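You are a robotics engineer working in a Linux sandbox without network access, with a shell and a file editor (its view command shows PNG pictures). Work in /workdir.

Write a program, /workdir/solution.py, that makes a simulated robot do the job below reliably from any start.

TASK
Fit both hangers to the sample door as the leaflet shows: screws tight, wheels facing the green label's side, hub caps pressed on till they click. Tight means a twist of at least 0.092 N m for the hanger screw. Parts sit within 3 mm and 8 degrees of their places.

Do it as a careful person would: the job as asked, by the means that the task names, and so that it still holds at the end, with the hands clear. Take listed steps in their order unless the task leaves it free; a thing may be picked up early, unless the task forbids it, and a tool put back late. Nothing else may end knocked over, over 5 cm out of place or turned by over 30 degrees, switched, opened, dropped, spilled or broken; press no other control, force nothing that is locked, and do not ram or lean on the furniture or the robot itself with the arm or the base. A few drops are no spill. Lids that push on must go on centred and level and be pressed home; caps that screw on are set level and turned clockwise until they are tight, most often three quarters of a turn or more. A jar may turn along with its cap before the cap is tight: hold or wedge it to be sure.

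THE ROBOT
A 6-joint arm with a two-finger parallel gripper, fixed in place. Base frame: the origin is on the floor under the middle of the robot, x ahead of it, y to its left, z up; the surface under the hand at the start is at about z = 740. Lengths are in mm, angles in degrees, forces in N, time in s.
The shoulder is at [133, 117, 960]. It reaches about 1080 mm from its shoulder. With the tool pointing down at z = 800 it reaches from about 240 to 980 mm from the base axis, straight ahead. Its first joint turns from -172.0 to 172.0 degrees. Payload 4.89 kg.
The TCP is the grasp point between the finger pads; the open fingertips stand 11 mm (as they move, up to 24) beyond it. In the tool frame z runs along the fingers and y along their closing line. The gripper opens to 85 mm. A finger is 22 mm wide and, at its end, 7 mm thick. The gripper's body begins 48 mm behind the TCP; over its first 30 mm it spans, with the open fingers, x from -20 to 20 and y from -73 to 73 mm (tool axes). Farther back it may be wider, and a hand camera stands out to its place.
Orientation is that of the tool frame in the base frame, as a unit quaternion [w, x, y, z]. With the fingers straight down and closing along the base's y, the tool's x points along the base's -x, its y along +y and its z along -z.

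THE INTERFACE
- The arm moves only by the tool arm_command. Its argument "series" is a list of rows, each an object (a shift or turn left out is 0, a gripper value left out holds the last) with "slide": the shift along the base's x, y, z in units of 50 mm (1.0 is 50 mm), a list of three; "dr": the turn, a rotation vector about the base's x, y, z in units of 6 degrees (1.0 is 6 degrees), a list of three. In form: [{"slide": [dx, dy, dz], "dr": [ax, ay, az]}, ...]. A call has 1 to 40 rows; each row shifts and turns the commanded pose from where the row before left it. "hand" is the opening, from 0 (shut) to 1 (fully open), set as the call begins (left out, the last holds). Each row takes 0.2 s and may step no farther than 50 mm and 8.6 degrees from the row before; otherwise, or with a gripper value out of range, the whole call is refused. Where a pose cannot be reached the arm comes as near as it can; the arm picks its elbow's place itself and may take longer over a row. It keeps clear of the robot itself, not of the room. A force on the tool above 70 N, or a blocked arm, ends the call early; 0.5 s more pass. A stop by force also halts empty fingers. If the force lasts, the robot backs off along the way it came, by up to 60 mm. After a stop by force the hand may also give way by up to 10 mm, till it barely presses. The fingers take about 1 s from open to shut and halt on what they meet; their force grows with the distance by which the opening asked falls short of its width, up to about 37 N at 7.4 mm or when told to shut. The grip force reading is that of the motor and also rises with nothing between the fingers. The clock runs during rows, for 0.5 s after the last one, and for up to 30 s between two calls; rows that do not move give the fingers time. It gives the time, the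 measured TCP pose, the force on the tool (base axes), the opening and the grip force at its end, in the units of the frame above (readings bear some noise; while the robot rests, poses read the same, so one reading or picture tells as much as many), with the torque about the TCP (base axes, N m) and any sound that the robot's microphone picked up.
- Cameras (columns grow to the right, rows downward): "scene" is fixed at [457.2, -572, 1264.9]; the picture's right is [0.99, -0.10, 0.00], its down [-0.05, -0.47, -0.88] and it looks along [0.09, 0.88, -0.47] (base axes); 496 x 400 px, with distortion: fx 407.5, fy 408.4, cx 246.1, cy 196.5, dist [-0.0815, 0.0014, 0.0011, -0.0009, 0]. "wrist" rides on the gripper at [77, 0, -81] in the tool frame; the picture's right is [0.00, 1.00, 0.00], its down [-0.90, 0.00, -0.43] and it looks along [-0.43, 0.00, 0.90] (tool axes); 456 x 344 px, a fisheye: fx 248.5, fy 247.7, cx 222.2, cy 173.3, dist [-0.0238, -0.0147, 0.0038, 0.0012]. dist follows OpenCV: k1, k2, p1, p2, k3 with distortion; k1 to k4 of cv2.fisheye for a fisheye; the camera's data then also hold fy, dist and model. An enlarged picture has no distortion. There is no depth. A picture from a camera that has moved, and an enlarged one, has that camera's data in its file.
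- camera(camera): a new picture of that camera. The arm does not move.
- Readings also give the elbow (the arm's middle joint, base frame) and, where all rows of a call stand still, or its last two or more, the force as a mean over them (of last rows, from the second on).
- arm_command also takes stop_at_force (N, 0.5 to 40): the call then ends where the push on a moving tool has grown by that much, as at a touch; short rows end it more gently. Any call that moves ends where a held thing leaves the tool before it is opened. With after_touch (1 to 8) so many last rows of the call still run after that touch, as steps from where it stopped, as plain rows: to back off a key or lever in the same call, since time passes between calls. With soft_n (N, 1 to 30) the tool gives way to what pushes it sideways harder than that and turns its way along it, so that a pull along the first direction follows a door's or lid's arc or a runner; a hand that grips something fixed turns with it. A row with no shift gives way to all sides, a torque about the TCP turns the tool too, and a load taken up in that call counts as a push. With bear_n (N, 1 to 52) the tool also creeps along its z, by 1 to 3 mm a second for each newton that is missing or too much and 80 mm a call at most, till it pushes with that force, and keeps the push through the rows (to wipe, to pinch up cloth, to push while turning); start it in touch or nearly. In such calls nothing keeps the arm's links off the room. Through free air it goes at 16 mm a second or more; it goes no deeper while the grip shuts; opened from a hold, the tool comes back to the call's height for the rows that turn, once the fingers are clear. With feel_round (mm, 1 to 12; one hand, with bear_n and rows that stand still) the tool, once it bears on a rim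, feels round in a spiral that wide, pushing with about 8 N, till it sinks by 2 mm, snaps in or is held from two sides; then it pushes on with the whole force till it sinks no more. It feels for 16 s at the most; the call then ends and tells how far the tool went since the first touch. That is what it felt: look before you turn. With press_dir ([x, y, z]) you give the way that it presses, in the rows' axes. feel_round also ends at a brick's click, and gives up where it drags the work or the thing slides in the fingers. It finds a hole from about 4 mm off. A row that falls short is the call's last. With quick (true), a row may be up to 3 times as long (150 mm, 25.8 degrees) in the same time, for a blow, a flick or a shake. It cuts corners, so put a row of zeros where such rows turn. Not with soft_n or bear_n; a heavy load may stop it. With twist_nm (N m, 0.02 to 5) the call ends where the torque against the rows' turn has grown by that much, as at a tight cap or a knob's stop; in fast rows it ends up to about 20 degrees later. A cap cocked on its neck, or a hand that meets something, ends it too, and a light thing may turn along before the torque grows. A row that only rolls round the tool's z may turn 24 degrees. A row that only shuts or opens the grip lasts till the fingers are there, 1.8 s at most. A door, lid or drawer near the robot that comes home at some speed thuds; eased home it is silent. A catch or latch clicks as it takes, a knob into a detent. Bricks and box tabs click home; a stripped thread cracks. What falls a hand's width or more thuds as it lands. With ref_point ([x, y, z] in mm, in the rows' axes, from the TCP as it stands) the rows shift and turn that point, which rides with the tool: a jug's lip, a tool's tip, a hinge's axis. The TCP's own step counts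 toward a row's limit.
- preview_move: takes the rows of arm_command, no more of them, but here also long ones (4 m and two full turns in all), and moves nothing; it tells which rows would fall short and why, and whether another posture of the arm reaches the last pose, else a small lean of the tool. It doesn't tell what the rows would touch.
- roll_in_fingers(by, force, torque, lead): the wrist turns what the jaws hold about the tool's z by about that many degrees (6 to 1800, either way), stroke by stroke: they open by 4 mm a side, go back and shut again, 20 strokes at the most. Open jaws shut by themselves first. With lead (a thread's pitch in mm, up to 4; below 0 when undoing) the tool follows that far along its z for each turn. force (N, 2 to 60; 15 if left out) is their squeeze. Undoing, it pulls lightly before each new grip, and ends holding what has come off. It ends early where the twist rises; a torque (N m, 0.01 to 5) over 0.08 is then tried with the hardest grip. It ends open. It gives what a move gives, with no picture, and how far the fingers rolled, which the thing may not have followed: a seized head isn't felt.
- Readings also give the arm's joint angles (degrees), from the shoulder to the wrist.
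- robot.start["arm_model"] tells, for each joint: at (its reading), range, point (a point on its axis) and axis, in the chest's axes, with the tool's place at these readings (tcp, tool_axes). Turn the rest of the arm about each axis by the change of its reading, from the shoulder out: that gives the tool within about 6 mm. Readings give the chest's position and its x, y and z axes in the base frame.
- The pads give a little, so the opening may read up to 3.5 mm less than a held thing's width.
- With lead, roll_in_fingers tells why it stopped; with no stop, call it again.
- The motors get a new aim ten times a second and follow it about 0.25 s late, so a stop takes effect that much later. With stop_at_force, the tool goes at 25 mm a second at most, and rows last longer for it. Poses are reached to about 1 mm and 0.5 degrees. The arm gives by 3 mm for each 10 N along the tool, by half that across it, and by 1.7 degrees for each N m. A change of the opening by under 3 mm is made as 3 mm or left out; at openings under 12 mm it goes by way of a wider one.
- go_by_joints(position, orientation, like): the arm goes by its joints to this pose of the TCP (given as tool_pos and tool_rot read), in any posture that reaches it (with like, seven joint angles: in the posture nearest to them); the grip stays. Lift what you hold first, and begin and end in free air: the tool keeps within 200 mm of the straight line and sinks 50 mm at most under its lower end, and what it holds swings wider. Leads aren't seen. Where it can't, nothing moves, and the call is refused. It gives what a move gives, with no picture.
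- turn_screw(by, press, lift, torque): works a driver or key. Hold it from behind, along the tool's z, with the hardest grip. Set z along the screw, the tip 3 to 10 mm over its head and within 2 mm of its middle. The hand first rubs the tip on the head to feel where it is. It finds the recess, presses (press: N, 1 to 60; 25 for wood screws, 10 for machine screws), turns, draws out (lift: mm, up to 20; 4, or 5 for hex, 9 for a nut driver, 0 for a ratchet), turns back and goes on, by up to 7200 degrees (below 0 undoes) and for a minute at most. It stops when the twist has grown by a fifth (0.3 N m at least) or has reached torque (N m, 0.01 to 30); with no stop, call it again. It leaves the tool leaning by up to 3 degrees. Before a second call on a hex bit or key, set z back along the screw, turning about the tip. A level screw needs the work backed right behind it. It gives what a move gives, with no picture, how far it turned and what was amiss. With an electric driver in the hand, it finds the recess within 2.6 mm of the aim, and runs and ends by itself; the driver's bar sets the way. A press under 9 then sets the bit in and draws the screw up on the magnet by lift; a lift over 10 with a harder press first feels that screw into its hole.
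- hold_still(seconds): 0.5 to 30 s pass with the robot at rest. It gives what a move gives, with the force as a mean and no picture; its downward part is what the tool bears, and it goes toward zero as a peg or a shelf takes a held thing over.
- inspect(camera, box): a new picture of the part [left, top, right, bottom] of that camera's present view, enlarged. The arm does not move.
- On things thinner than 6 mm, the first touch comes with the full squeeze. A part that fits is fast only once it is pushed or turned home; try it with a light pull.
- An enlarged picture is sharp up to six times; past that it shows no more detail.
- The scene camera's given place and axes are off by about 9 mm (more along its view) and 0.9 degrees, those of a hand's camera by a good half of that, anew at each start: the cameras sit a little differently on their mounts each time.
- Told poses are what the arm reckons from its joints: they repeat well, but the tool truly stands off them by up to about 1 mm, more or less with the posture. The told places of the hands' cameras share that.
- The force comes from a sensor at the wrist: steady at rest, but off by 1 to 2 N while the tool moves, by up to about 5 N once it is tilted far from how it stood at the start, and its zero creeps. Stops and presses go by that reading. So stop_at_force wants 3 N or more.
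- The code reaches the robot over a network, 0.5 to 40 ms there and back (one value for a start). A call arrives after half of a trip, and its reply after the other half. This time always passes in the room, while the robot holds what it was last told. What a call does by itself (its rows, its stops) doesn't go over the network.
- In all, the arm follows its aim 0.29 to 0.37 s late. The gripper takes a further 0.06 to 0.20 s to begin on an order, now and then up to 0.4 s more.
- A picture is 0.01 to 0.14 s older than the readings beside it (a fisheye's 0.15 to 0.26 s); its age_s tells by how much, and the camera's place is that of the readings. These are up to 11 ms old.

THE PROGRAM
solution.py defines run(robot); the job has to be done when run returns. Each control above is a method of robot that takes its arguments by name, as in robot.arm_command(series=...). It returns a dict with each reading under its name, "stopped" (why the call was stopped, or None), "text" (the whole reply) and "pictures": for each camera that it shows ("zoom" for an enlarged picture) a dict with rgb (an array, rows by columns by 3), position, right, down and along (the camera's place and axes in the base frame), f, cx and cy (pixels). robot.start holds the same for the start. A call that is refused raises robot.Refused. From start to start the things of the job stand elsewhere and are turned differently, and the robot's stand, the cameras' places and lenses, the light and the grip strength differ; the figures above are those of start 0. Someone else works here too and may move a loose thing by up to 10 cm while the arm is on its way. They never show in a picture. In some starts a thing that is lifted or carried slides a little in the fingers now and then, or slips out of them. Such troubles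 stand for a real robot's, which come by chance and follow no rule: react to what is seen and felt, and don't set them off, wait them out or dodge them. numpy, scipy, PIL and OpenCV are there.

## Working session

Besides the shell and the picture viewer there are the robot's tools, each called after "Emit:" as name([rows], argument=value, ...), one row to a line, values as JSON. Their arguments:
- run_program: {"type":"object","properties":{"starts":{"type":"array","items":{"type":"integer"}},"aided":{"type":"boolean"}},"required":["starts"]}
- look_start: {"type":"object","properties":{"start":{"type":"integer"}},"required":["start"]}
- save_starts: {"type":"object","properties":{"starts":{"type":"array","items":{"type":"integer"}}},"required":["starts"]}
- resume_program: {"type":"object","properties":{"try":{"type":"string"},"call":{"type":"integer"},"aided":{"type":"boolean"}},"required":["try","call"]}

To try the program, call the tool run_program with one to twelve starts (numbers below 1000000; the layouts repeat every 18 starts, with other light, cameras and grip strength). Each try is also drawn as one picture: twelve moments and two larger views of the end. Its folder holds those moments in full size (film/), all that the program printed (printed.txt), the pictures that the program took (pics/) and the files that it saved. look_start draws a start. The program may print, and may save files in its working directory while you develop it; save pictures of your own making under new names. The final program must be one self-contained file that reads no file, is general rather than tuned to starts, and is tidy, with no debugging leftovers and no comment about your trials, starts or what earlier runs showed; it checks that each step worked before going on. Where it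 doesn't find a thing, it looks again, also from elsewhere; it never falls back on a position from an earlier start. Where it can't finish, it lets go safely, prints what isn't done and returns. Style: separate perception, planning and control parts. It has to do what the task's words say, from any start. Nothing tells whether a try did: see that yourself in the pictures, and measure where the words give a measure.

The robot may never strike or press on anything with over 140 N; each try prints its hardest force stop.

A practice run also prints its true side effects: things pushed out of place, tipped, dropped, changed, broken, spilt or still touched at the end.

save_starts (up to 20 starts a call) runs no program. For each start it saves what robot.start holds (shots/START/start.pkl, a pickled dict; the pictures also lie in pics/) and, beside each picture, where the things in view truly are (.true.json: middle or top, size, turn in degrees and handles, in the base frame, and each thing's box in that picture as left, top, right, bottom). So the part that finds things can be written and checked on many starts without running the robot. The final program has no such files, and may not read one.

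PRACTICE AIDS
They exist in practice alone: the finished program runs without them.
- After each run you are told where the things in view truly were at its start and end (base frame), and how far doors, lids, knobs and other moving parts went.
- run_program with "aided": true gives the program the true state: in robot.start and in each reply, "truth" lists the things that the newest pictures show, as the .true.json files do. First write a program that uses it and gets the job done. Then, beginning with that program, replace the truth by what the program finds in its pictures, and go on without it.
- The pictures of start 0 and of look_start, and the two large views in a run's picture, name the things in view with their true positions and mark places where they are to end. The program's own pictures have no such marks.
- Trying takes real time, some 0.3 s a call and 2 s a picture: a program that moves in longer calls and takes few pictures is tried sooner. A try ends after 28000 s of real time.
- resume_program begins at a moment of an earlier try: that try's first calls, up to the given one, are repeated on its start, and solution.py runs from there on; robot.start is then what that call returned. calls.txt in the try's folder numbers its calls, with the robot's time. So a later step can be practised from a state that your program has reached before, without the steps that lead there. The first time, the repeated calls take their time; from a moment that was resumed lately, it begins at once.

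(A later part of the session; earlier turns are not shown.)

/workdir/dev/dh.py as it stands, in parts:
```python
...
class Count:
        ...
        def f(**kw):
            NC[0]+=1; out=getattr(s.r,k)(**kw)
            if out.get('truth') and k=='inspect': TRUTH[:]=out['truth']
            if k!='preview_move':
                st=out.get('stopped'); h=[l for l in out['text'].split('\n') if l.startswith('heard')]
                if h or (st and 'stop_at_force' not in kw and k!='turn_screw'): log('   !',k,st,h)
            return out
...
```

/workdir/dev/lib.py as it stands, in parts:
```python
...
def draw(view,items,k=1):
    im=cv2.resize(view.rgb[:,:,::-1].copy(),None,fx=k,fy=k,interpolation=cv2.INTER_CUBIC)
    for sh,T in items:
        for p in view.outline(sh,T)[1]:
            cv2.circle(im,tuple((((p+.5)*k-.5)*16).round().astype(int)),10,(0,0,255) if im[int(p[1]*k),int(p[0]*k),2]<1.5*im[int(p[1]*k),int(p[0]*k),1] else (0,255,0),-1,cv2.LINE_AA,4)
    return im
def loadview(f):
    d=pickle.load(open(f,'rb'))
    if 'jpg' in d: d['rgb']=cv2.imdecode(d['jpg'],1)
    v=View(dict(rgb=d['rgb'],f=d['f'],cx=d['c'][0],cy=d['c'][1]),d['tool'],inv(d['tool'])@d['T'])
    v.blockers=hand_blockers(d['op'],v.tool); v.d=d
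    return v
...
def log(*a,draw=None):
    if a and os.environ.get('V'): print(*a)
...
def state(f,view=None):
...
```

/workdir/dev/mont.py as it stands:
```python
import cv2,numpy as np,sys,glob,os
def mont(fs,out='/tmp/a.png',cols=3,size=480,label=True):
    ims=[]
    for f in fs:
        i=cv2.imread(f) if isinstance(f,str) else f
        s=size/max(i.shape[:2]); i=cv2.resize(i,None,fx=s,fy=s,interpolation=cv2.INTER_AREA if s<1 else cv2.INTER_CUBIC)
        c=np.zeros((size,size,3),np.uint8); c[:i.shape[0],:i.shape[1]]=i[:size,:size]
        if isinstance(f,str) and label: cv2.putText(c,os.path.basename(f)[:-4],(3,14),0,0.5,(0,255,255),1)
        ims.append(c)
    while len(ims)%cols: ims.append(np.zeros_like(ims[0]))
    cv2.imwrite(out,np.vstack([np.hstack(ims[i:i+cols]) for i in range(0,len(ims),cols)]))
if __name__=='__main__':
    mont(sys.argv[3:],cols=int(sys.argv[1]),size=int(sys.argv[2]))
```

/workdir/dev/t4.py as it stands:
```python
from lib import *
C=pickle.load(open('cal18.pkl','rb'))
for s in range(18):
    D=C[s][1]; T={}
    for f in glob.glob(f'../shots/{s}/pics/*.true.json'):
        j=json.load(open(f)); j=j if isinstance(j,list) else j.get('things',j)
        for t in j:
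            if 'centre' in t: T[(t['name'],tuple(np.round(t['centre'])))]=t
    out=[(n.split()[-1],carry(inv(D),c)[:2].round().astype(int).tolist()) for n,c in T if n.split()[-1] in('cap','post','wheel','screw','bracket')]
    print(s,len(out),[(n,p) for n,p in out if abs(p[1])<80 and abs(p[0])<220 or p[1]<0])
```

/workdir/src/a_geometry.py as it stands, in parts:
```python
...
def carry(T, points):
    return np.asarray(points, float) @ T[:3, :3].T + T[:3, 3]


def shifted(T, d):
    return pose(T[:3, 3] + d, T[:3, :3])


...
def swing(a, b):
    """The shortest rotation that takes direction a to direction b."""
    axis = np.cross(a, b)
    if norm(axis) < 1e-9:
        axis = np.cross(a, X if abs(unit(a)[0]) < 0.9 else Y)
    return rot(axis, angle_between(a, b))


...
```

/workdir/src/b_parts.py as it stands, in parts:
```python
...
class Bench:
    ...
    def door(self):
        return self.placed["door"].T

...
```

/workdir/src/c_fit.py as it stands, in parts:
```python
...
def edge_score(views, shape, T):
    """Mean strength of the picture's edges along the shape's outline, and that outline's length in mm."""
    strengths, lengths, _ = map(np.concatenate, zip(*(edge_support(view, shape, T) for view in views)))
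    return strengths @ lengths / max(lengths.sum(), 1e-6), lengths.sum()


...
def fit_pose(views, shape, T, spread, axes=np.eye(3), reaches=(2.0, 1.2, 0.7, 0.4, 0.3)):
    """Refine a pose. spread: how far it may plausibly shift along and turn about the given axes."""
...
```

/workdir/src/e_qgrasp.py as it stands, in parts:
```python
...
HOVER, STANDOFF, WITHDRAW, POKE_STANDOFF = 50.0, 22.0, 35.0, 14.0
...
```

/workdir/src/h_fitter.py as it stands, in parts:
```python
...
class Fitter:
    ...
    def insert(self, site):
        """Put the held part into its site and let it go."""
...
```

```bash
cd /workdir && for d in runs/04[3458]_start*; do [ -f $d/log.txt ] && awk -v d=$d '/====/{s=$0} /gripped/{g=$1} /! arm_command/ && !/None/ {print d, substr(s,index(s,"====")+5), "grip", g, $0}' $d/log.txt; done | cut -c6-170 | head -60; grep -h "SETBACK" runs/04[458]_start*/log.txt | sed -E 's/^\[[0-9]+\] //; s/ (None|the held|a held).*//' | sort | uniq -c | sort -rn | head -30
```

```text
044_start1 install left bracket's left screw grip [249] [254]    ! arm_command stopped in row 28: the held thing left the tool; the commanded pose is now the measure
044_start1 install right bracket's right screw grip [502] [507]    ! arm_command stopped in row 22: the held thing left the tool; the commanded pose is now the measu
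044_start3 install left post grip [500] [505]    ! arm_command stopped in row 5: the held thing left the tool; the commanded pose is now the measured one []
044_start3 install left post grip [535] [536]    ! arm_command stopped in row 8: the held thing left the tool; the commanded pose is now the measured one []
044_start3 install right post grip [615] [620]    ! arm_command stopped in row 17: the held thing left the tool; the commanded pose is now the measured one []
044_start8 install left bracket's right screw grip [342] [347]    ! arm_command stopped in row 14: the held thing left the tool; the commanded pose is now the measur
044_start8 install left post grip [617] [622]    ! arm_command stopped in row 9: the held thing left the tool; the commanded pose is now the measured one []
045_start12 fit the right bracket grip [221] [226]    ! arm_command stopped in row 6: the held thing left the tool; the commanded pose is now the measured one []
045_start12 fit the left bracket's left screw grip [323] [324]    ! arm_command stopped in row 5: the held thing left the tool; the commanded pose is now the measure
045_start14 fit the left bracket grip [121] [126]    ! arm_command stopped in row 7: the held thing left the tool; the commanded pose is now the measured one ['heard
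045_start14 fit the right bracket's left screw grip [359] [364]    ! arm_command stopped in row 28: the held thing left the tool; the commanded pose is now the measu
045_start15 fit the left bracket's right screw grip [263] [268]    ! arm_command stopped in row 6: the held thing left the tool; the commanded pose is now the measur
045_start15 fit the left wheel grip [733] [738]    ! arm_command stopped in row 15: the held thing left the tool; the commanded pose is now the measured one ['heard:
045_start19 fit the right bracket's left screw grip [413] [419]    ! arm_command stopped in row 20: the held thing left the tool; the commanded pose is now the measu
045_start26 fit the right wheel grip [1045] [1050]    ! arm_command stopped in row 40: the held thing left the tool; the commanded pose is now the measured one ['hea
045_start27 fit the left bracket's left screw grip [253] [258]    ! arm_command stopped in row 15: the held thing left the tool; the commanded pose is now the measur
048_start36 fit the right bracket grip [169] [170]    ! arm_command stopped in row 6: the held thing left the tool; the commanded pose is now the measured one []
048_start36 fit the right bracket's right screw grip [482] [487]    ! arm_command stopped in row 10: the held thing left the tool; the commanded pose is now the meas
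048_start36 fit the right wheel grip [940] [946]    ! arm_command stopped in row 12: the held thing left the tool; the commanded pose is now the measured one ['heard
048_start39 fit the left cap grip [685] [690]    ! arm_command stopped in row 23: the held thing left the tool; the commanded pose is now the measured one ['heard: t
     14 SETBACK a cap has been moved
     13 SETBACK the hand cannot get at a wheel
     13 SETBACK the hand cannot get at a post
     11 SETBACK there is no place for a screw
     11 SETBACK the hand cannot get at a cap
     11 SETBACK a post has been moved
      8 SETBACK the driver cannot be set on the left bracket's left screw
      6 SETBACK no post is to be seen
      6 SETBACK a screw has been moved
      5 SETBACK the fingers missed a screw
      5 SETBACK a screw slid in the fingers
      5 SETBACK a bracket has been moved
      3 SETBACK there is no way to the right cap
      3 SETBACK there is no way to the left bracket
      3 SETBACK no wheel is to be seen
      3 SETBACK no cap is to be seen
      2 SETBACK there is no way to the left cap
      2 SETBACK a move was cut short stopped in row 6:
      2 SETBACK a move was cut short stopped in row 28:
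      2 SETBACK a move was cut short stopped in row 15:
      2 SETBACK a bracket slid in the fingers
      1 SETBACK there is no way to the right bracket
      1 SETBACK there is no place for a post
      1 SETBACK the right bracket's right screw did not get tight
      1 SETBACK the left cap is not in its place
      1 SETBACK the left bracket does not go in
      1 SETBACK the fingers missed a cap
      1 SETBACK the fingers missed a bracket
      1 SETBACK a post slipped
      1 SETBACK a move was cut short stopped in row 9:
```

```bash
cd /workdir && cat /tmp/t4.py; cat dev/ed.py; cat src/a_geometry.py
```

```text
import sys; sys.path.insert(0,'/workdir/dev')
from lib import *
import time
for s in (12,14,17,19,22,24):
  job=state(sorted(glob.glob(f'/workdir/runs/045_start{s}/s*.pkl'))[0]); b=job.bench; g=job.fitter.grasper; D=b.door; P=job.rig.planner; out=[]
  for kind in (WHEELS,CAPS,POSTS,SCREWS):
    for part,site in zip(b.parts(kind),[s for s in job.sites if s.kind is kind]):
        H=g.direct_holds(part,site)
        if not H: continue
        h=H[0]; A=shifted(part.T@inv(h.G),[0,0,HOVER]); home=g.goals(site,h)[0][0]; way=D[:3,:3]@site.way
        B=shifted(home@inv(h.G),-way*(site.depth+STANDOFF)+[0,0,45]); body=Boxes.join(hand_boxes(h.grip.width),part.own_boxes.at(h.G))
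        keep=list(b.loose); b.forget(part); t=time.time(); r=next(P.routes(A,B,body,True),None); b.loose=keep
        if r is None: out.append('none'); continue
        low=abs(r[0][-1][2,3]-A[2,3])<1
        out.append(f"{kind.name[0]}:{'L' if low else 'h'}{norm((r[0][-1]-B)[:2,3]):.0f}/{norm((A-B)[:2,3]):.0f}({sum(map(len,r))})")
  print(s,*out)

import os; os.chdir('/workdir')
def edit(p,*pairs):
    p='src/'+p; s=open(p).read()
    for a,b in pairs:
        assert s.count(a)==1,(p,a[:60],s.count(a)); s=s.replace(a,b)
    open(p,'w').write(s)
def between(p,a,b,new):
    p='src/'+p; s=open(p).read(); i=s.index(a); j=s.index(b,i+1) if b else len(s); open(p,'w').write(s[:i]+new+s[j:])
import itertools
from collections import Counter, namedtuple

import cv2
import numpy as np
from scipy import ndimage
from scipy.optimize import least_squares
from scipy.spatial import ConvexHull
from scipy.spatial.transform import Rotation

# =====================================================================================
# Geometry: poses are 4 x 4 matrices, lengths mm, angles degrees
# =====================================================================================

X, Y, Z = np.eye(3)
DOWN = np.diag([-1.0, 1.0, -1.0])


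def unit(v):
    v = np.asarray(v, float)
    return v / np.maximum(np.linalg.norm(v, axis=-1, keepdims=True), 1e-12)


def norm(v):
    return float(np.linalg.norm(v))


def rot(axis, degrees):
    return Rotation.from_rotvec(unit(axis) * np.radians(degrees)).as_matrix()


def axis_turns(axis, degrees):
    return Rotation.from_rotvec(np.radians(degrees)[:, None] * axis).as_matrix()


def turn_vector(R):
    return np.degrees(Rotation.from_matrix(R[:3, :3]).as_rotvec())


def pose(p=(0, 0, 0), R=None):
    T = np.eye(4)
    T[:3, 3] = p
    if R is not None:
        T[:3, :3] = R
    return T


def turned(axis, degrees):
    return pose(R=rot(axis, degrees))


def small_pose(x):
    """The pose for a shift x[:3] and a rotation vector x[3:6]."""
    return pose(x[:3], Rotation.from_rotvec(np.radians(x[3:6])).as_matrix())


def inv(T):
    return pose(-T[:3, :3].T @ T[:3, 3], T[:3, :3].T)


def carry(T, points):
    return np.asarray(points, float) @ T[:3, :3].T + T[:3, 3]


def shifted(T, d):
    return pose(T[:3, 3] + d, T[:3, :3])


def blend(A, B, t):
    w = turn_vector(B[:3, :3] @ A[:3, :3].T)
    return pose(A[:3, 3] + t * (B[:3, 3] - A[:3, 3]), small_pose(np.r_[0, 0, 0, t * w])[:3, :3] @ A[:3, :3])


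def angle_between(a, b):
    return float(np.degrees(np.arccos(np.clip(unit(a) @ unit(b), -1, 1))))


def swing(a, b):
    """The shortest rotation that takes direction a to direction b."""
    axis = np.cross(a, b)
    if norm(axis) < 1e-9:
        axis = np.cross(a, X if abs(unit(a)[0]) < 0.9 else Y)
    return rot(axis, angle_between(a, b))


def heading(v):
    return float(np.degrees(np.arctan2(v[1], v[0])))


def wrap(degrees):
    return (degrees + 180.0) % 360.0 - 180.0


def box(x, y, z):
    """Corners of a box; each argument is a (low, high) pair or a half width."""
    spans = [(-s, s) if np.isscalar(s) else s for s in (x, y, z)]
    return np.array(list(itertools.product(*spans)), float)


def ring(r, z, at=(0, 0), n=36):
    a = np.arange(n) * 2 * np.pi / n
    return np.c_[at[0] + r * np.cos(a), at[1] + r * np.sin(a), np.full(n, float(z))]


def lathe(*profile, n=36):
    return np.vstack([ring(r, z, n=n) for r, z in profile])


def frame(hx, hy, z, at=(0, 0)):
    return np.array([[-hx, -hy, z], [hx, -hy, z], [hx, hy, z], [-hx, hy, z]], float) + [at[0], at[1], 0]


class Shape:
    """A union of convex solids, with sample points along its edges and along marks on its faces."""

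    def __init__(self, solids, marks=(), step=1.0):
        self.solids, self.planes, samples = [], [], []
        for corners in solids:
            hull = ConvexHull(corners)
            self.solids.append(corners[hull.vertices])
            self.planes.append(np.unique(hull.equations.round(5), axis=0))
            normals = hull.equations[:, :3]
            for i, others in enumerate(hull.neighbors):
                for k, j in enumerate(others):
                    bend = normals[i] @ normals[j]
                    if j > i and bend < 0.99999:
                        a, b = corners[np.delete(hull.simplices[i], k)]
                        samples += self._along(a, b, normals[i], normals[j], bend < 0.9, step)
        first_mark = len(samples)
        for outline, normal in marks:
            for a, b in zip(outline, np.roll(outline, -1, axis=0)):
                samples += self._along(a, b, normal, normal, True, step)
        table = np.array(samples)
        self.points, self.tangents, self.n1, self.n2 = (table[:, i:i + 3] for i in (0, 3, 6, 9))
        self.sharp, self.lengths = table[:, 12] > 0, table[:, 13]
        self.exposed = self.points.copy()
        sunk = np.maximum(-self.distance(self.points[first_mark:]), 0)
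        self.exposed[first_mark:] += self.n1[first_mark:] * sunk[:, None]
        self.corners = np.vstack(self.solids)
        self.middle = (self.corners.min(0) + self.corners.max(0)) / 2
        self.radius = float(np.linalg.norm(self.corners - self.middle, axis=1).max())

    @staticmethod
    def _along(a, b, n1, n2, sharp, step):
        length = norm(b - a)
        n = max(1, round(length / step))
        return [np.r_[a + (b - a) * (i + 0.5) / n, (b - a) / length, n1, n2, sharp, length / n] for i in range(n)]

    def hides(self, points, eye, margin=-0.15):
        """Which points (own frame) have this shape between them and the eye."""
        hidden = np.zeros(len(points), bool)
        for planes in self.planes:
            height = points @ planes[:, :3].T + planes[:, 3] - margin
            rate = (eye - points) @ planes[:, :3].T
            t = -height / np.where(np.abs(rate) < 1e-9, 1e-9, rate)
            enter = np.where(rate <= -1e-9, t, 0).max(1)
            leave = np.where(rate > -1e-9, t, 1).min(1)
            hidden |= np.maximum(enter, 0) < np.minimum(leave, 1)
        return hidden

    def visible(self, eye):
        """Indices of the edge samples that show from the eye (own frame)."""
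        to_eye = eye - self.points
        f1, f2 = (to_eye * self.n1).sum(1) > 0, (to_eye * self.n2).sum(1) > 0
        index = np.flatnonzero((f1 != f2) | (self.sharp & f1))
        return index[~self.hides(self.exposed[index], eye)]

    def distance(self, points):
        """A lower bound of the distance of each point (own frame) from the shape."""
        return np.min([(points @ p[:, :3].T + p[:, 3]).max(1) for p in self.planes], axis=0)


class Boxes:
    """A set of oriented boxes."""

    def __init__(self, centres, axes, halves):
        self.centres, self.halves = np.reshape(centres, (-1, 3)), np.reshape(halves, (-1, 3))
        self.axes = np.reshape(axes, (-1, 3, 3))

    @staticmethod
    def round(*clouds, grow=0.0):
        low, high = (np.array([f(c, axis=0) for c in clouds]) for f in (np.min, np.max))
        return Boxes((low + high) / 2, [np.eye(3)] * len(clouds), (high - low) / 2 + grow)

    def at(self, T):
        return Boxes(carry(T, self.centres), T[:3, :3] @ self.axes, self.halves)

    @staticmethod
    def join(*sets):
        return Boxes(*(np.concatenate([getattr(boxes, k) for boxes in sets]) for k in ("centres", "axes", "halves")))

    def gaps(self, centres, axes, halves, far=40.0):
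        """For each of the given boxes, a lower bound of its distance from this set (far at the most)."""
        local = np.einsum("noi,oij->noj", centres[:, None] - self.centres, self.axes)
        rough = np.linalg.norm(np.maximum(np.abs(local) - self.halves, 0), axis=2) - np.linalg.norm(halves, axis=1)[:, None]
        n, o = np.nonzero(rough < far)
        C = np.swapaxes(self.axes[o], 1, 2) @ axes[n]
        A, t, mine, theirs = np.abs(C), local[n, o], self.halves[o], halves[n]
        gap = np.maximum((np.abs(t) - mine - np.einsum("mij,mj->mi", A, theirs)).max(1),
                         (np.abs(np.einsum("mij,mi->mj", C, t)) - theirs - np.einsum("mij,mi->mj", A, mine)).max(1))
        a, b = [1, 2, 0], [2, 0, 1]
        apart = (np.abs(t[:, b, None] * C[:, a] - t[:, a, None] * C[:, b]) - mine[:, a, None] * A[:, b] - mine[:, b, None] * A[:, a]
                 - theirs[:, None, a] * A[:, :, b] - theirs[:, None, b] * A[:, :, a])
        length = np.sqrt(np.maximum(1 - C * C, 1e-9))
        gap = np.maximum(gap, np.where(length > 0.02, apart / length, -far).max((1, 2)))
        out = np.full(len(centres), far)
        np.minimum.at(out, n, gap)
        return out

    def hide(self, points, eye):
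        """Which points have one of the boxes between them and the eye."""
        start = np.einsum("noi,oij->noj", points[:, None] - self.centres, self.axes)
        run = np.einsum("noi,oij->noj", np.broadcast_to((eye - points)[:, None], start.shape), self.axes)
        run = np.where(np.abs(run) < 1e-9, 1e-9, run)
        a, b = (-self.halves - start) / run, (self.halves - start) / run
        return (np.maximum(np.minimum(a, b).max(2), 0) < np.minimum(np.maximum(a, b).min(2), 1)).any(1)
```

```bash
cd /workdir && cat src/c_fit.py
```

```text
# =====================================================================================
# Perception: pictures and the fitting of shapes to their edges
# =====================================================================================

def camera_pose(picture):
    axes = np.c_[picture["right"], picture["down"], picture["along"]]
    return pose(picture["position"], Rotation.from_matrix(axes).as_matrix())


def lens_pixels(picture, local):
    """Pixels of points given in the camera's own axes, with the lens's distortion."""
    x, y, z = np.atleast_2d(local).T
    k = picture.get("dist", np.zeros(5))
    if picture.get("model") == "fisheye":
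        r = np.maximum(np.hypot(x, y), 1e-9)
        t = np.arctan2(r, z)
        scale = t * (1 + k[0] * t ** 2 + k[1] * t ** 4 + k[2] * t ** 6 + k[3] * t ** 8) / r
    else:
        z = np.maximum(z, 1e-6)
        r2 = np.minimum((x * x + y * y) / (z * z), 2.0)
        scale = (1 + k[0] * r2 + k[1] * r2 ** 2) / z
    return np.c_[picture["f"] * x * scale + picture["cx"], picture.get("fy", picture["f"]) * y * scale + picture["cy"]]


class View:
    """An undistorted picture, the camera's pose, and the things known to stand in its way."""

    def __init__(self, picture, tool, mount, blockers=()):
        self.rgb = np.ascontiguousarray(picture["rgb"], dtype=np.uint8)
        self.tool, self.T = tool, tool @ mount
        self.f, self.centre = picture["f"], np.array([picture["cx"], picture["cy"]])
        self.size = np.array(self.rgb.shape[1::-1])
        self.blockers = list(blockers)
        self._slopes, self._covers, self._heeded = {}, {}, None

    @property
    def eye(self):
        return self.T[:3, 3]

    def pixels(self, points):
        local = (np.asarray(points, float) - self.eye) @ self.T[:3, :3]
        return local[..., :2] / np.maximum(local[..., 2:], 1.0) * self.f + self.centre

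    def rays(self, pixels):
        flat = (np.asarray(pixels, float) - self.centre) / self.f
        return np.concatenate([flat, np.ones_like(flat[..., :1])], axis=-1) @ self.T[:3, :3].T

    def on_level(self, pixels, z):
        rays = self.rays(pixels)
        return self.eye + rays * ((z - self.eye[2]) / np.minimum(rays[..., 2:], -1e-3))

    def scale(self, point):
        """Pixels for each mm at that point."""
        return self.f / max((point - self.eye) @ self.T[:3, 2], 1.0)

    def inside(self, pixels, margin=0):
        return ((pixels >= margin) & (pixels <= self.size - 1 - margin)).all(-1)

    def blocked(self, points):
        hidden = np.zeros(len(points), bool)
        for shape, T, margin in self.blockers:
            back = inv(T)
            hidden |= shape.hides(carry(back, points), carry(back, self.eye), margin)
        return hidden

    def sample(self, image, pixels):
        pixels = np.asarray(pixels, np.float32)
        flat = pixels.reshape(-1, 2)
        padded = np.zeros((-(-len(flat) // 1024) * 1024 or 1024, 2), np.float32)
        padded[:len(flat)] = flat
        out = cv2.remap(image, padded.reshape(-1, 1024, 2), None, cv2.INTER_LINEAR, borderMode=cv2.BORDER_REPLICATE)
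        return out.reshape(len(padded), -1)[:len(flat)].reshape(pixels.shape[:-1] + image.shape[2:])

    def slopes(self, blur):
        """Colour gradients in the log domain (scaled to the step's height), and their noise level."""
        if blur not in self._slopes:
            level = cv2.GaussianBlur(np.log(self.rgb.astype(np.float32) + 25), (0, 0), blur)
            grey = level.mean(2, keepdims=True)
            level = grey + 1.5 * (level - grey)
            gain = 2.5 * np.hypot(blur, 1.0) / 8 / np.sqrt(3)
            gx, gy = (cv2.Sobel(level, cv2.CV_32F, *d, scale=gain) for d in ((1, 0), (0, 1)))
            self._slopes[blur] = gx, gy, float(np.median(np.sqrt((gx * gx + gy * gy).sum(2))))
        return self._slopes[blur]

    def edge_strength(self, pixels, normals, blur):
        """0 to 1: how clearly an edge with these normals passes through these pixels."""
        gx, gy, noise = self.slopes(blur)
        gx, gy = self.sample(gx, pixels), self.sample(gy, pixels)
        nx, ny = normals[..., :1].astype(np.float32), normals[..., 1:].astype(np.float32)
        across = np.sqrt(np.square(gx * nx + gy * ny).sum(-1))
        along = np.sqrt(np.square(gy * nx - gx * ny).sum(-1))
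        step = np.maximum(across - along - 0.5 * noise, 0)
        heeded = 1.0 if self._heeded is None else self.sample(self._heeded, pixels)
        return step / (step + 0.05 + noise) * self.inside(pixels, 2) * heeded

    def mute(self, things):
        """From now on, give little weight to the edges that these things explain."""
        lines = np.zeros(self.rgb.shape[:2], np.uint8)
        for thing in things:
            _, pixels, normals, lengths = self.outline(thing.shape, thing.T)
            half = normals[:, ::-1] * [1, -1] * lengths[:, None] / 2
            cv2.polylines(lines, list(np.stack([pixels - half, pixels + half], 1).round().astype(np.int32)), False, 1)
        self._heeded = np.where(grown(lines, 3.5), 0.4, 1.0).astype(np.float32)

    def outline(self, shape, T):
        """The edge samples of a shape that show here: own-frame points, pixels, normals and weights."""
        index = shape.visible(carry(inv(T), self.eye))
        index = index[~self.blocked(carry(T, shape.points[index]))]
        points = carry(T, shape.points[index])
        pixels = self.pixels(points)
        run = self.pixels(points + shape.tangents[index] @ T[:3, :3].T * shape.lengths[index, None]) - pixels
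        keep = self.inside(pixels, 3)
        normals = unit(run[keep, ::-1] * [1, -1])
        return shape.points[index[keep]], pixels[keep], normals, np.linalg.norm(run[keep], axis=1)

    def within(self, mask, points):
        """Which of the points show inside a mask."""
        pixels = self.pixels(points)
        return self.inside(pixels) & (self.sample(mask.astype(np.float32), pixels) > 0.5)

    def silhouette(self, shape, T, grow=0):
        mask = np.zeros(self.rgb.shape[:2], np.uint8)
        for solid in shape.solids:
            points = carry(T, solid)
            if ((points - self.eye) @ self.T[:3, 2]).max() > 1:
                corners = np.clip(self.pixels(points), -3e4, 3e4).round().astype(np.int32)
                cv2.fillConvexPoly(mask, cv2.convexHull(corners), 1)
        return grown(mask, grow)

    def covered(self):
        """The mask of the things known to stand in the way, with a seam round them."""
        key = len(self.blockers), self.T.tobytes()
        if key not in self._covers:
            margins = [2 + (2.5 + margin) * min(self.scale(carry(T, shape.middle)), 5) for shape, T, margin in self.blockers]
            self._covers[key] = np.any([self.silhouette(*blocker[:2], m) for blocker, m in zip(self.blockers, margins)], axis=0)
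        return self._covers[key]


def grown(mask, pixels):
    """The mask widened by so many pixels, or narrowed where negative."""
    mask = mask.astype(np.uint8)
    if pixels > 0:
        return cv2.distanceTransform(1 - mask, cv2.DIST_L2, 3) <= pixels
    if pixels < 0:
        return cv2.distanceTransform(mask, cv2.DIST_L2, 3) > -pixels
    return mask > 0


def match_edges(view, shape, T, reach):
    """For each edge sample, the likeliest picture edge within reach (mm) across it."""
    points, pixels, normals, lengths = view.outline(shape, T)
    scale = view.scale(carry(T, shape.middle))
    span = max(reach * scale, 2.0)
    steps = np.arange(-np.ceil(span) - 1, np.ceil(span) + 1.5)
    blur = 1.0 if span < 8 else 1.6
    profile = view.edge_strength(pixels[:, None] + steps[:, None] * normals[:, None], normals[:, None], blur)
    before, here, after = profile[:, :-2], profile[:, 1:-1], profile[:, 2:]
    merit = here * (here >= before) * (here > after) * np.exp(-(steps[1:-1] / span) ** 2)
    best = merit.argmax(1) if len(points) else np.zeros(0, int)
    a, b, c = (v[np.arange(len(best)), best] for v in (before, here, after))
    offset = steps[1:-1][best] + np.clip(0.5 * (a - c) / np.minimum(a - 2 * b + c, -1e-6), -0.5, 0.5)
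    found = merit.max(1, initial=0) > 0.05
    weights = b * lengths / scale
    return points[found], (pixels + offset[:, None] * normals)[found], normals[found], weights[found], scale


def edge_misfit(view, T, matches):
    points, targets, normals, _, scale = matches
    return ((view.pixels(carry(T, points)) - targets) * normals).sum(1) / scale


def edge_support(view, shape, T):
    """For each piece of the shape's outline: the strength of the picture's edge there, its length in mm and its normal."""
    _, pixels, normals, lengths = view.outline(shape, T)
    scale = view.scale(carry(T, shape.middle))
    near = pixels[:, None] + np.array([[-1.0], [0.0], [1.0]]) * max(0.7, 0.12 * scale) * normals[:, None]
    return view.edge_strength(near, normals[:, None], 1.0).max(1, initial=0), lengths / scale, normals


def edge_score(views, shape, T):
    """Mean strength of the picture's edges along the shape's outline, and that outline's length in mm."""
    strengths, lengths, _ = map(np.concatenate, zip(*(edge_support(view, shape, T) for view in views)))
    return strengths @ lengths / max(lengths.sum(), 1e-6), lengths.sum()


def all_round_score(view, shape, T):
    """Like the edge score, but edges of all directions count alike, and a short outline counts less."""
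    strengths, lengths, normals = edge_support(view, shape, T)
    weights = lengths / ((np.abs(normals @ normals.T) > 0.93) @ lengths + shape.radius / 2)
    return strengths @ weights / max(weights.sum(), 1e-6) * min(1.0, lengths.sum() / (4.5 * shape.radius))


def fit_pose(views, shape, T, spread, axes=np.eye(3), reaches=(2.0, 1.2, 0.7, 0.4, 0.3)):
    """Refine a pose. spread: how far it may plausibly shift along and turn about the given axes."""
    spread = np.asarray(spread, float)
    free = np.flatnonzero(spread > 0)
    pivot = pose(carry(T, shape.middle), axes)
    local = inv(pivot) @ T

    def at(x):
        return pivot @ small_pose(x) @ local

    x = np.zeros(6)
    for reach in reaches:
        matches = [match_edges(view, shape, at(x), reach) for view in views]
        weights = np.concatenate([m[3] for m in matches])
        if len(weights) < 6:
            break

        def misfit(x):
            moved = at(x)
            return np.concatenate([edge_misfit(view, moved, m) for view, m in zip(views, matches)])

        slope = np.array([misfit(x + 0.01 * np.eye(6)[i]) - misfit(x) for i in free]).T / 0.01
        for _ in range(4):
            error = misfit(x)
            w = weights / (1 + (error / (0.35 * reach)) ** 2) / 0.3 ** 2
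            prior = 1 / spread[free] ** 2
            x[free] -= np.linalg.solve((slope.T * w) @ slope + np.diag(prior), slope.T @ (w * error) + prior * x[free])
    return at(x)


def slide_search(views, shape, T, u, v, reach, step):
    """The best shift of a pose along two directions, by the strength of the edges met, and its score."""
    ticks = [np.arange(-(r // s), r // s + 1) * s for r, s in zip(np.broadcast_to(reach, 2), np.broadcast_to(step, 2))]
    shifts = (ticks[0][:, None, None] * u + ticks[1][None, :, None] * v).reshape(-1, 3)
    scores, total = np.zeros(len(shifts)), 1e-6
    for view in views:
        points, _, normals, lengths = view.outline(shape, T)
        if len(points) > 5:
            thin = slice(None, None, max(1, len(points) // 110))
            blur = float(np.clip(round(0.5 * np.min(step) * view.scale(carry(T, points.mean(0)))), 1, 4))
            pixels = view.pixels(carry(T, points[thin]) + shifts[:, None])
            scores += view.edge_strength(pixels, normals[None, thin], blur) @ lengths[thin] / lengths[thin].sum()
            total += 1
    return (shifted(T, shifts[scores.argmax()]) if scores.any() else T), float(scores.max() / total)
```

```bash
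cd /workdir && cat src/d_scene.py
```

```text
# =====================================================================================
# Perception: finding the things
# =====================================================================================

SLIVER = 4.3


def tints(view):
    """Log colour channels, balanced so that the picture's greys come out equal."""
    level = np.log(cv2.GaussianBlur(view.rgb, (0, 0), 0.8).astype(np.float32) + 12)
    tint = level - level.mean(2, keepdims=True)
    flat = tint[::4, ::4].reshape(-1, 3)
    cast = np.zeros(3)
    for _ in range(3):
        off = np.linalg.norm(flat - cast, axis=1)
        cast = np.median(flat[off <= np.median(off)], axis=0)
    return np.moveaxis(level - cast.astype(np.float32), 2, 0)


def patches(mask, join, least):
    """The pixels (column, row) of each connected patch of a mask, the largest first."""
    count, labels = cv2.connectedComponents(grown(mask, join).astype(np.uint8))
    found = [np.argwhere((labels == i) & mask)[:, ::-1].astype(float) for i in range(1, count)]
    return sorted((pixels for pixels in found if len(pixels) >= least), key=len, reverse=True)


def green_labels(view, table):
    """Rough door poses for the green patches that could be its label."""
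    red, green, blue = tints(view)
    for pixels in patches((green - red > 0.07) & (green - blue > 0.02) & (2 * green - red - blue > 0.17), 2, 15)[:6]:
        spots = view.on_level(pixels, table + DOOR_HEIGHT + LABEL[:, 2].mean())[:, :2]
        middle = spots.mean(0)
        along = np.linalg.svd(spots - middle, full_matrices=False)[2][0]
        if 55 < np.ptp(spots @ along) < 150 and norm(middle) < 1200:
            yaw = heading(along) + 180 * (rot(Z, heading(along))[:2, 1] @ (view.eye[:2] - middle) < 0)
            yield pose([*middle, table + DOOR_HEIGHT], rot(Z, yaw)) @ pose([0, -17.5, 0])


def find_door(view, table):
    """The door's pose, or None."""
    for guess in green_labels(view, table):
        tries = [slide_search([view], DOOR, guess @ turned(Z, turn), X, Y, 15, 2.5) for turn in np.arange(-15, 16, 1.5)]
        T = fit_pose([view], DOOR, max(tries, key=lambda found: found[1])[0], (10, 10, 5, 0, 0, 3), reaches=(8, 5, 3, 2))
        if edge_score([view], DOOR, T)[0] > 0.4:
            return T
    return None


def rim_contrast(views, poses, width):
    """For each pose, how much of a leaflet's rim would be seen brighter than what lies round it."""
    across, up = np.linspace(-195, 195, 16), np.linspace(15, 200, 8)
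    total = count = 0
    for view in views:
        level = np.log(cv2.GaussianBlur(view.rgb, (0, 0), 0.7).mean(2, dtype=np.float32) + 25)
        level[view.covered()] = np.nan
        level[[0, -1]] = level[:, [0, -1]] = np.nan
        sides = []
        for d in (width, -width):
            rim = np.vstack([np.c_[across, 0 * across, 0 * across + d]] + [np.c_[0 * up + s * (210 - d), 0 * up, up] for s in (-1, 1)])
            points = carry(LEAFLET_LEAN, rim) @ np.swapaxes(poses[:, :3, :3], 1, 2) + poses[:, None, :3, 3]
            sides.append(view.sample(level, view.pixels(points)))
        step = sides[0] - sides[1]
        total, count = total + np.nansum(np.clip(step / 0.35, -1, 1), axis=1), count + np.isfinite(step).sum(1)
    return total / np.maximum(count, 30)


def find_leaflet(views, door, table):
    """The pose of the leaflet behind the door, or None."""
    T = pose([*carry(door, [0, -230, 0])[:2], table], door[:3, :3])
    for reach, step, width in (((320, 140, 39), (10, 10, 3), 10), ((15, 15, 4.5), (1.5, 1.5, 0.75), 3.5)):
        x, y, yaw = (v.ravel() for v in np.meshgrid(*(np.arange(-r, r + s / 2, s) for r, s in zip(reach, step))))
        poses = np.tile(np.eye(4), (len(x), 1, 1))
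        poses[:, :3, :3], poses[:, 0, 3], poses[:, 1, 3] = axis_turns(Z, yaw), x, y
        scores = rim_contrast(views, T @ poses, width)
        T = T @ poses[scores.argmax()]
    return T if scores.max() > 0.5 else None


def find_driver(view, table):
    """The pose of the block with the driver standing in it, or None."""
    red, green, blue = tints(view)
    for pixels in patches((blue - red > 0.45) & (blue - green > 0.2), 2, 60)[:2]:
        spot = view.on_level(pixels.mean(0), table + 190)
        if len(pixels) > 700 * view.scale(spot) ** 2:
            guess = pose([*spot[:2], table])
            tries = [slide_search([view], PARKED_DRIVER, guess @ turned(Z, yaw), X, Y, 21, 3) for yaw in range(0, 180, 5)]
            T = fit_pose([view], PARKED_DRIVER, max(tries, key=lambda found: found[1])[0], (8, 8, 0, 0, 0, 5), reaches=(5, 3, 2, 1.5))
            score, length = edge_score([view], PARKED_DRIVER, T)
            if score > 0.5 and length > 400:
                return T
    return None


def find_block(view, T, reach):
    """The pose of the empty tool block within reach of a former pose, or None."""
    turns = range(-90, 90, 5) if reach > 10 else [0]
    tries = [slide_search([view], TOOL_BLOCK, T @ turned(Z, yaw), X, Y, reach, 1 + reach / 50) for yaw in turns]
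    T = fit_pose([view], TOOL_BLOCK, max(tries, key=lambda found: found[1])[0], (3, 3, 0, 0, 0, 3), reaches=(3, 2, 1.2, 0.7, 0.4, 0.3))
    log('block', T[:3, 3], np.array(edge_score([view], TOOL_BLOCK, T)), draw=(view, TOOL_BLOCK, T))  #DBG
    return T if edge_score([view], TOOL_BLOCK, T)[0] > 0.55 else None


def calibrate(views, told, door):
    """The camera's mount and the door's pose that best explain all these views of the door."""
    def residuals(x):
        out = [x / [5, 5, 10, 0.7, 0.7, 0.7, 20, 20, 5, 0.1, 0.1, 3] * 0.5]
        for view, found in zip(views, matches):
            view.T = view.tool @ told @ small_pose(x[:6])
            out.append(edge_misfit(view, door @ small_pose(x[6:]), found) * np.sqrt(found[3] / 8))
        return np.concatenate(out)

    x = np.zeros(12)
    for reach in (14, 3, 0):
        matches = []
        for view in views:
            T = door @ small_pose(x[6:])
            if reach:
                T = slide_search([view], DOOR, T, view.T[:3, 0], view.T[:3, 1], reach, 1)[0]
            T = fit_pose([view], DOOR, T, np.array([2, 2, 2, 0.3, 0.3, 0.3]) * (0.3 + reach / 5))
            matches.append(match_edges(view, DOOR, T, 0.35))
        x = least_squares(residuals, x, loss="soft_l1", f_scale=0.1).x
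        residuals(x)
    return told @ small_pose(x[:6]), door @ small_pose(x[6:])


def split_table(view, door, table):
    """Masks of the bare table and of the unknown things on it."""
    scale = view.scale(view.on_level(view.size / 2, table))
    spots = carry(inv(door), view.on_level(np.dstack(np.meshgrid(*map(np.arange, view.size))), table))
    shown = ((spots > WORK_SPACE.min(0)) & (spots < WORK_SPACE.max(0))).all(2) & ~view.covered()
    gx, gy, noise = view.slopes(float(np.clip(round(0.5 * scale), 1, 3)))
    calm = shown & ~grown(grown(np.sqrt((gx * gx + gy * gy).sum(2)) > 0.075 + 2 * noise, 2 * scale), -2 * scale)
    labels, count = ndimage.label(calm)
    if not count:
        return calm, calm
    index = np.arange(1, count + 1)
    areas = ndimage.sum(calm, labels, index) / scale ** 2
    colours = np.array([ndimage.mean(channel, labels, index) for channel in tints(view)]).T
    off = colours - colours[np.argmax(areas / (1 + (np.ptp(colours, axis=1) / 0.1) ** 2))]
    alike = (np.ptp(off, axis=1) < 0.1) & (np.abs(off.mean(1)) < 0.6)
    cut = ndimage.maximum(grown(~np.pad(shown, 1), 2)[1:-1, 1:-1], labels, index)
    bare = np.r_[False, alike & ((areas > 1500) | cut)][labels]
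    if not bare.any():
        return bare, bare
    top = cv2.fillConvexPoly(np.zeros(bare.shape, np.uint8), cv2.convexHull(cv2.findNonZero(bare.astype(np.uint8))), 1) > 0
    return bare, thick(grown(top, -5 * scale) & shown & ~bare, 3.5 * scale)


def thick(mask, pixels):
    """The mask without its thin parts."""
    return grown(grown(np.pad(mask, 1), -pixels), pixels)[1:-1, 1:-1]


def pieces(mask):
    labels, count = ndimage.label(mask)
    return [labels == i for i in range(1, count + 1)]


def footprint(view, blob, table):
    """The pose and the half sizes of the least rectangle on the table round a blob."""
    spots = view.on_level(np.argwhere(blob)[:, ::-1], table + 4)[:, :2]
    middle, size, angle = cv2.minAreaRect(spots.astype(np.float32))
    return pose([*middle, table], rot(Z, angle)), np.array(size) / 2


def lies(view, kind, rest, place, reach, count=3):
    """The likeliest poses of a part that lies in that way within reach of a place on the table."""
    size = kind.shape.radius
    turns = 1 if kind.round and abs(rest[2, 2]) > 0.99 else int(24 + 0.6 * size)
    tries = [slide_search([view], kind.shape, place @ turned(Z, 360 * i / turns) @ rest, place[:3, 0], place[:3, 1], reach, 0.7 + size / 40)
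             for i in range(turns)]
    return [T for T, _ in sorted(tries, key=lambda found: -found[1])[:count]]


def likeness(view, kind, T, blob, bare, colours):
    """0 to 1: how much a blob looks like a part at this pose with bare table round it."""
    scale = view.scale(carry(T, kind.shape.middle))
    own = view.silhouette(kind.shape, T)
    body, seam = own & ~view.covered(), grown(own, 8 * scale) & ~grown(own, 5 * scale) & ~view.covered()
    if body.sum() < 0.5 * own.sum() or not seam.any() or not kind.colour(*np.median(colours[body], axis=0)):
        return 0.0
    whole = grown(own, 5 * scale)[blob].mean() > 0.72
    return edge_score([view], kind.shape, T)[0] * (1 - bare[body].mean()) * min(1.0, bare[seam].mean() / 0.6) - 0.17 * (not whole)


def against_table(view, bare):
    """Redness, yellowness and brightness of each pixel, measured against the bare table."""
    red, green, blue = (channel - np.median(channel[bare] if bare.any() else channel) for channel in tints(view))
    return np.dstack([red - green, green - blue, (red + green + blue) / 3])


def identify(view, blob, bare, table):
    """The part that a blob shows, or None."""
    colours = against_table(view, bare)
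    place, halves = footprint(view, blob, table)
    samples = colours[blob][::1 + int(blob.sum()) // 200]
    kinds = [kind for kind in KINDS if np.mean([kind.colour(*c) for c in samples]) > 0.08]
    for usual in (True, False):
        found = []
        for kind in kinds:
            reach = np.clip(halves + 2 - 0.5 * kind.shape.radius, 4 + kind.shape.radius / 8, 40)
            for rest in kind.rests[:1] if usual else kind.rests[1:]:
                if halves.max() < 0.63 * np.abs(carry(rest, kind.shape.corners)[:, :2]).max():
                    continue
                fits = [fit_pose([view], kind.shape, T, (3, 3, 0, 0, 0, 8), reaches=(2, 1.2, 0.7)) for T in lies(view, kind, rest, place, reach)]
                found += [(likeness(view, kind, T, blob, bare, colours), kind, T) for T in fits]
        score, kind, T = max(found, key=lambda f: f[0] + f[1].shape.radius / 400, default=(0, None, None))
        log('identify', place[:2, 3].round(), halves.round(), usual, {k.name: round(max([f[0] for f in found if f[1] is k] + [0]), 2) for k in kinds})  #DBG
        if score > (0.42 if usual else 0.52):
            return Thing(kind.shape, T, kind)
    return None


def things_at(view, spot, radius, door, table):
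    """The parts and other things that show within a radius of a spot."""
    found = []
    for _ in range(4):
        bare, things = split_table(view, door, table)
        near = view.silhouette(Shape([lathe((radius, 0), (radius, 1), n=12)], step=100), pose(spot))
        blobs = [blob for blob in pieces(things) if (blob & near).any()]
        part = next(filter(None, (identify(view, blob, bare, table) for blob in blobs if footprint(view, blob, table)[1].max() < 75)), None)
        if part is None:
            break
        found.append(part)
        view.blockers.append((part.shape, part.T, 2.0))
    for blob in blobs if part is None else ():
        place, halves = footprint(view, blob, table)
        if halves.min() > SLIVER:
            found.append(Thing(Shape([box(*halves - 1, (0, min(30, 2.2 * halves.min())))], step=100), place))
    return found


def refine_lie(views, kind, T):
    """The best fit among the poses that lie a little shifted and turned from this one."""
    pivot, free = pose(carry(T, kind.shape.middle)), not (kind.round and abs(T[2, 2]) > 0.99)
    turns = np.arange(-6, 7) * np.degrees(0.37 / kind.shape.radius) if free else [0]
    tries = [slide_search(views, kind.shape, pivot @ turned(Z, turn) @ inv(pivot) @ T, X, Y, 3, 0.4) for turn in turns]
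    return fit_pose(views, kind.shape, max(tries, key=lambda found: found[1])[0], (2, 2, 0, 0, 0, 3 * free), reaches=(1.2, 0.7, 0.4, 0.3))


def find_lie(views, kind, middle, table):
    """The exact pose of a loose part, however it lies, from close views; None if it is not there."""
    found = []
    for rest in kind.rests:
        for T in lies(views[0], kind, rest, pose([*middle[:2], table]), 5 + kind.shape.radius / 5):
            T = fit_pose(views, kind.shape, T, (3, 3, 0, 0, 0, 8))
            score, length = edge_score(views, kind.shape, T)
            found.append(((score - 0.3) * length * (1.15 if rest is kind.rests[0] else 1.0), score, T))
    log('lie', kind.name, [(round(f[0]), round(f[1], 2)) for f in (max((f for f in found if np.allclose(f[2][2, :3], r[2, :3], atol=.01)), key=lambda f: f[0]) for r in kind.rests)])  #DBG
    T = refine_lie(views, kind, max(found, key=lambda f: f[0])[2])
    return T if edge_score(views, kind.shape, T)[0] > 0.4 else None


def find_astray(views, kind, place, reach, bench):
    """The score and the pose of the likeliest part on or against other things near a place. The first view is from above."""
    shape, solids, found = kind.shape, [thing for thing in bench.things if thing.kind or thing not in bench.loose], []
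    colours = against_table(views[0], split_table(views[0], bench.door, bench.table)[0])
    for view in views:
        view.mute(solids)
    for rest in kind.rests[:1] if kind is SCREWS else kind.rests:
        for T in lies(views[0], kind, rest, place, reach, 6):
            T = fit_pose(views[:1], shape, T, (3, 3, 0, 0, 0, 8))
            body = views[0].silhouette(shape, T)
            if body.any() and np.mean([kind.colour(*c) for c in colours[body][::40]]) > 0.3:
                ray = unit(views[0].eye - carry(T, shape.middle))
                T = slide_search(views[1:], shape, shifted(T, 10 * ray), ray, X, (16, 0), 1)[0]
                for reaches in ((4, 3, 3, 2), (2, 2, 1.2, 0.7, 0.4)):
                    T = fit_pose(views, shape, T, (3, 3, 3, 10, 10, 8), reaches=reaches)
                if all(thing.gap(carry(T, shape.corners)).min() > -4.5 for thing in solids):
                    found.append((min(all_round_score(view, shape, T) for view in views), T))
    score, T = max(found, key=lambda f: f[0], default=(0.0, place))
    log('astray', kind.name, place[:3, 3].round(), round(score, 2), carry(T, shape.middle), T[2, :3], draw=(views[1], shape, T))  #DBG
    return score, T


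def find_in_hand(views, shape, G, centre):
    """Where a held shape sits in the tool frame, having perhaps slid or turned between the pads; and the score.

    A small shift along the line of sight hardly shows, so it is assumed only where nothing else fits as well."""
    tool = views[0].tool
    ray = unit(carry(tool @ G, shape.middle) - views[0].eye)
    across = unit(np.cross(tool[:3, 1], ray))
    axes = np.c_[across, np.cross(ray, across), ray]
    pivot, reaches, askew = pose(carry(G, centre)), (1.2, 0.7, 0.4, 0.3), 4 if shape is SCREW else 0.2
    stride = min(3.0, np.degrees(1.6 / np.hypot(*carry(inv(pivot) @ G, shape.corners)[:, ::2].T).max()))
    turns = [tool @ pivot @ turned(Y, stride * i) @ inv(pivot) @ G for i in range(-12, 13)]
    slid = max((slide_search(views, shape, T, across, ray, 12, (0.6, 1.5)) for T in turns), key=lambda found: found[1])[0]
    guesses = ((tool @ G, 0, 0, 0.2), (tool @ G, 0, 5, askew), (slid, 3, 5, askew))
    fits = [fit_pose(views, shape, T, (1, 0.3, along, 0.2, turn, skew), axes, reaches) for T, along, turn, skew in guesses]
    scores = [edge_score(views, shape, T)[0] for T in fits]
    best = int(np.argmax(scores - np.array([0, 0.025, 0.06])))
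    log('in hand', np.array(scores), best, [(((carry(T, centre) - carry(tool @ G, centre)) @ axes)[::2].round(1), round(turn_vector(inv(tool) @ T @ inv(G))[1], 1)) for T in fits])  #DBG
    return inv(tool) @ fits[best], scores[best]


def find_fitted(view, shape, home, way, depth):
    """The pose of a part at or short of its home, and the score."""
    side, fits = unit(np.cross(way, home[:3, 3] - view.eye)), []
    for short in np.arange(0, depth + 2, 4):
        start = slide_search([view], shape, shifted(home, -way * short), way, X, (2.5, 0), 0.25)[0]
        T = fit_pose([view], shape, start, (0.5, 0, 1.5, 2, 2, 1), np.c_[side, np.cross(way, side), way])
        score, length = edge_score([view], shape, T)
        fits.append((T, score * ((T - home)[:3, 3] @ way < 2 and length > 3 * shape.radius)))
    return max(fits, key=lambda fit: fit[1])
```

```bash
cd /workdir && cat > /tmp/t5.py <<'E'
import sys,re; sys.path.insert(0,'/workdir/dev')
from lib import *
ims=[]
for s in (55,60,50,51,38,43):
    d=f'/workdir/runs/048_start{s}'; step=None
    S=sorted(glob.glob(d+'/s[0-9]*.pkl'))
    for l in open(d+'/log.txt'):
        if '====' in l: step=l.split('fit the ')[-1].strip()
        m=re.match(r'\[(\d+)\] host (\[.*?\])',l)
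        if m and ('wheel' in step or 'cap' in step):
            n=int(m[1]); job=state([f for f in S if int(f[-8:-4])<n][-1]); b=job.bench
            site=next(x for x in job.sites if x.name==step); host=b.placed[site.host]; home=b.door@site.place; way=b.door[:3,:3]@site.way
            vs=[f for f in sorted(glob.glob(d+'/v*.pkl')) if int(f[-8:-4])<n]
            v=loadview(vs[-1]); v.blockers+=[(t.shape,t.T,-.5) for t in b.placed.values() if t is not host]+[(site.kind.shape,shifted(home,-way*(site.depth+STANDOFF)),1.0)]
            axes=swing(Z,carry(home,site.kind.shape.middle)-v.eye)
            T=fit_pose([v],host.shape,host.T,(0.8,0.8,0,0,0,0),axes,(2.5,2.0,1.2,0.7,0.4,0.3))
            print(s,step,m[2],(T-host.T)[:3,3],np.array(edge_score([v],host.shape,T)))
            if s in (55,60) and 'left' in step: ims.append(draw(v,[(host.shape,T)]))
mont(ims,cols=4,size=380)
E
python /tmp/t5.py
```

```text
55 left wheel [0.   0.28 0.02] [ 0. -0.  0.] [0. 0.]
55 right wheel [-0.    0.07  0.12] [ 0. -0.  0.] [0. 0.]
55 left cap [ 0.01  0.28 -1.03] [ 0.02  0.45 -0.86] [ 0.62 85.99]
55 right cap [ 0.01 -0.3  -1.12] [ 0.   -0.29 -0.75] [ 0.7  84.17]
60 left wheel [-0.01 -0.8   0.18] [0. 0. 0.] [0.   1.94]
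60 right wheel [-0.01  0.21  0.09] [-0.  0.  0.] [0.25 2.91]
60 left cap [ 0.03 -0.67 -0.54] [ 0.02 -0.3  -0.39] [ 0.68 85.85]
60 right cap [ 0.02  0.4  -0.64] [ 0.02  0.51 -0.67] [ 0.62 86.82]
50 left wheel [-0.   -0.63  0.18] [0. 0. 0.] [0. 0.]
50 right wheel [-0.03  0.12  0.13] [ 0.    0.25 -0.02] [ 0.88 17.22]
50 left cap [ 0.01 -0.75 -0.63] [ 0.01 -0.68 -0.33] [ 0.69 85.86]
50 right cap [ 0.01  0.02 -0.61] [ 0.01  0.07 -0.68] [ 0.75 84.03]
51 left wheel [-0.   -0.04  0.06] [0. 0. 0.] [0. 0.]
51 right wheel [ 0.    0.68 -0.12] [ 0. -0.  0.] [0. 0.]
51 left cap [ 0.04 -0.17 -1.03] [ 0.03  0.18 -0.89] [ 0.72 84.9 ]
51 right cap [ 0.03  0.49 -0.92] [ 0.02  0.56 -0.66] [ 0.73 85.99]
38 left wheel [-0.   -0.04  0.2 ] [0. 0. 0.] [0. 0.]
38 right wheel [-0.   -0.19  0.09] [0. 0. 0.] [0. 0.]
38 left cap [-0.    0.03 -0.58] [ 0.    0.24 -0.58] [ 0.56 90.96]
38 right cap [ 0.01  0.15 -0.8 ] [ 0.   -0.05 -0.53] [ 0.58 89.95]
43 left wheel [ 0.    0.01 -0.01] [0. 0. 0.] [0. 0.]
43 right wheel [ 0.01  0.29 -0.11] [-0.    0.06 -0.  ] [0.83 6.78]
43 left cap [ 0.01  0.23 -0.69] [ 0.01  0.24 -0.51] [ 0.68 84.88]
43 right cap [ 0.02  0.1  -1.02] [ 0.01  0.38 -0.92] [ 0.61 86.74]
```

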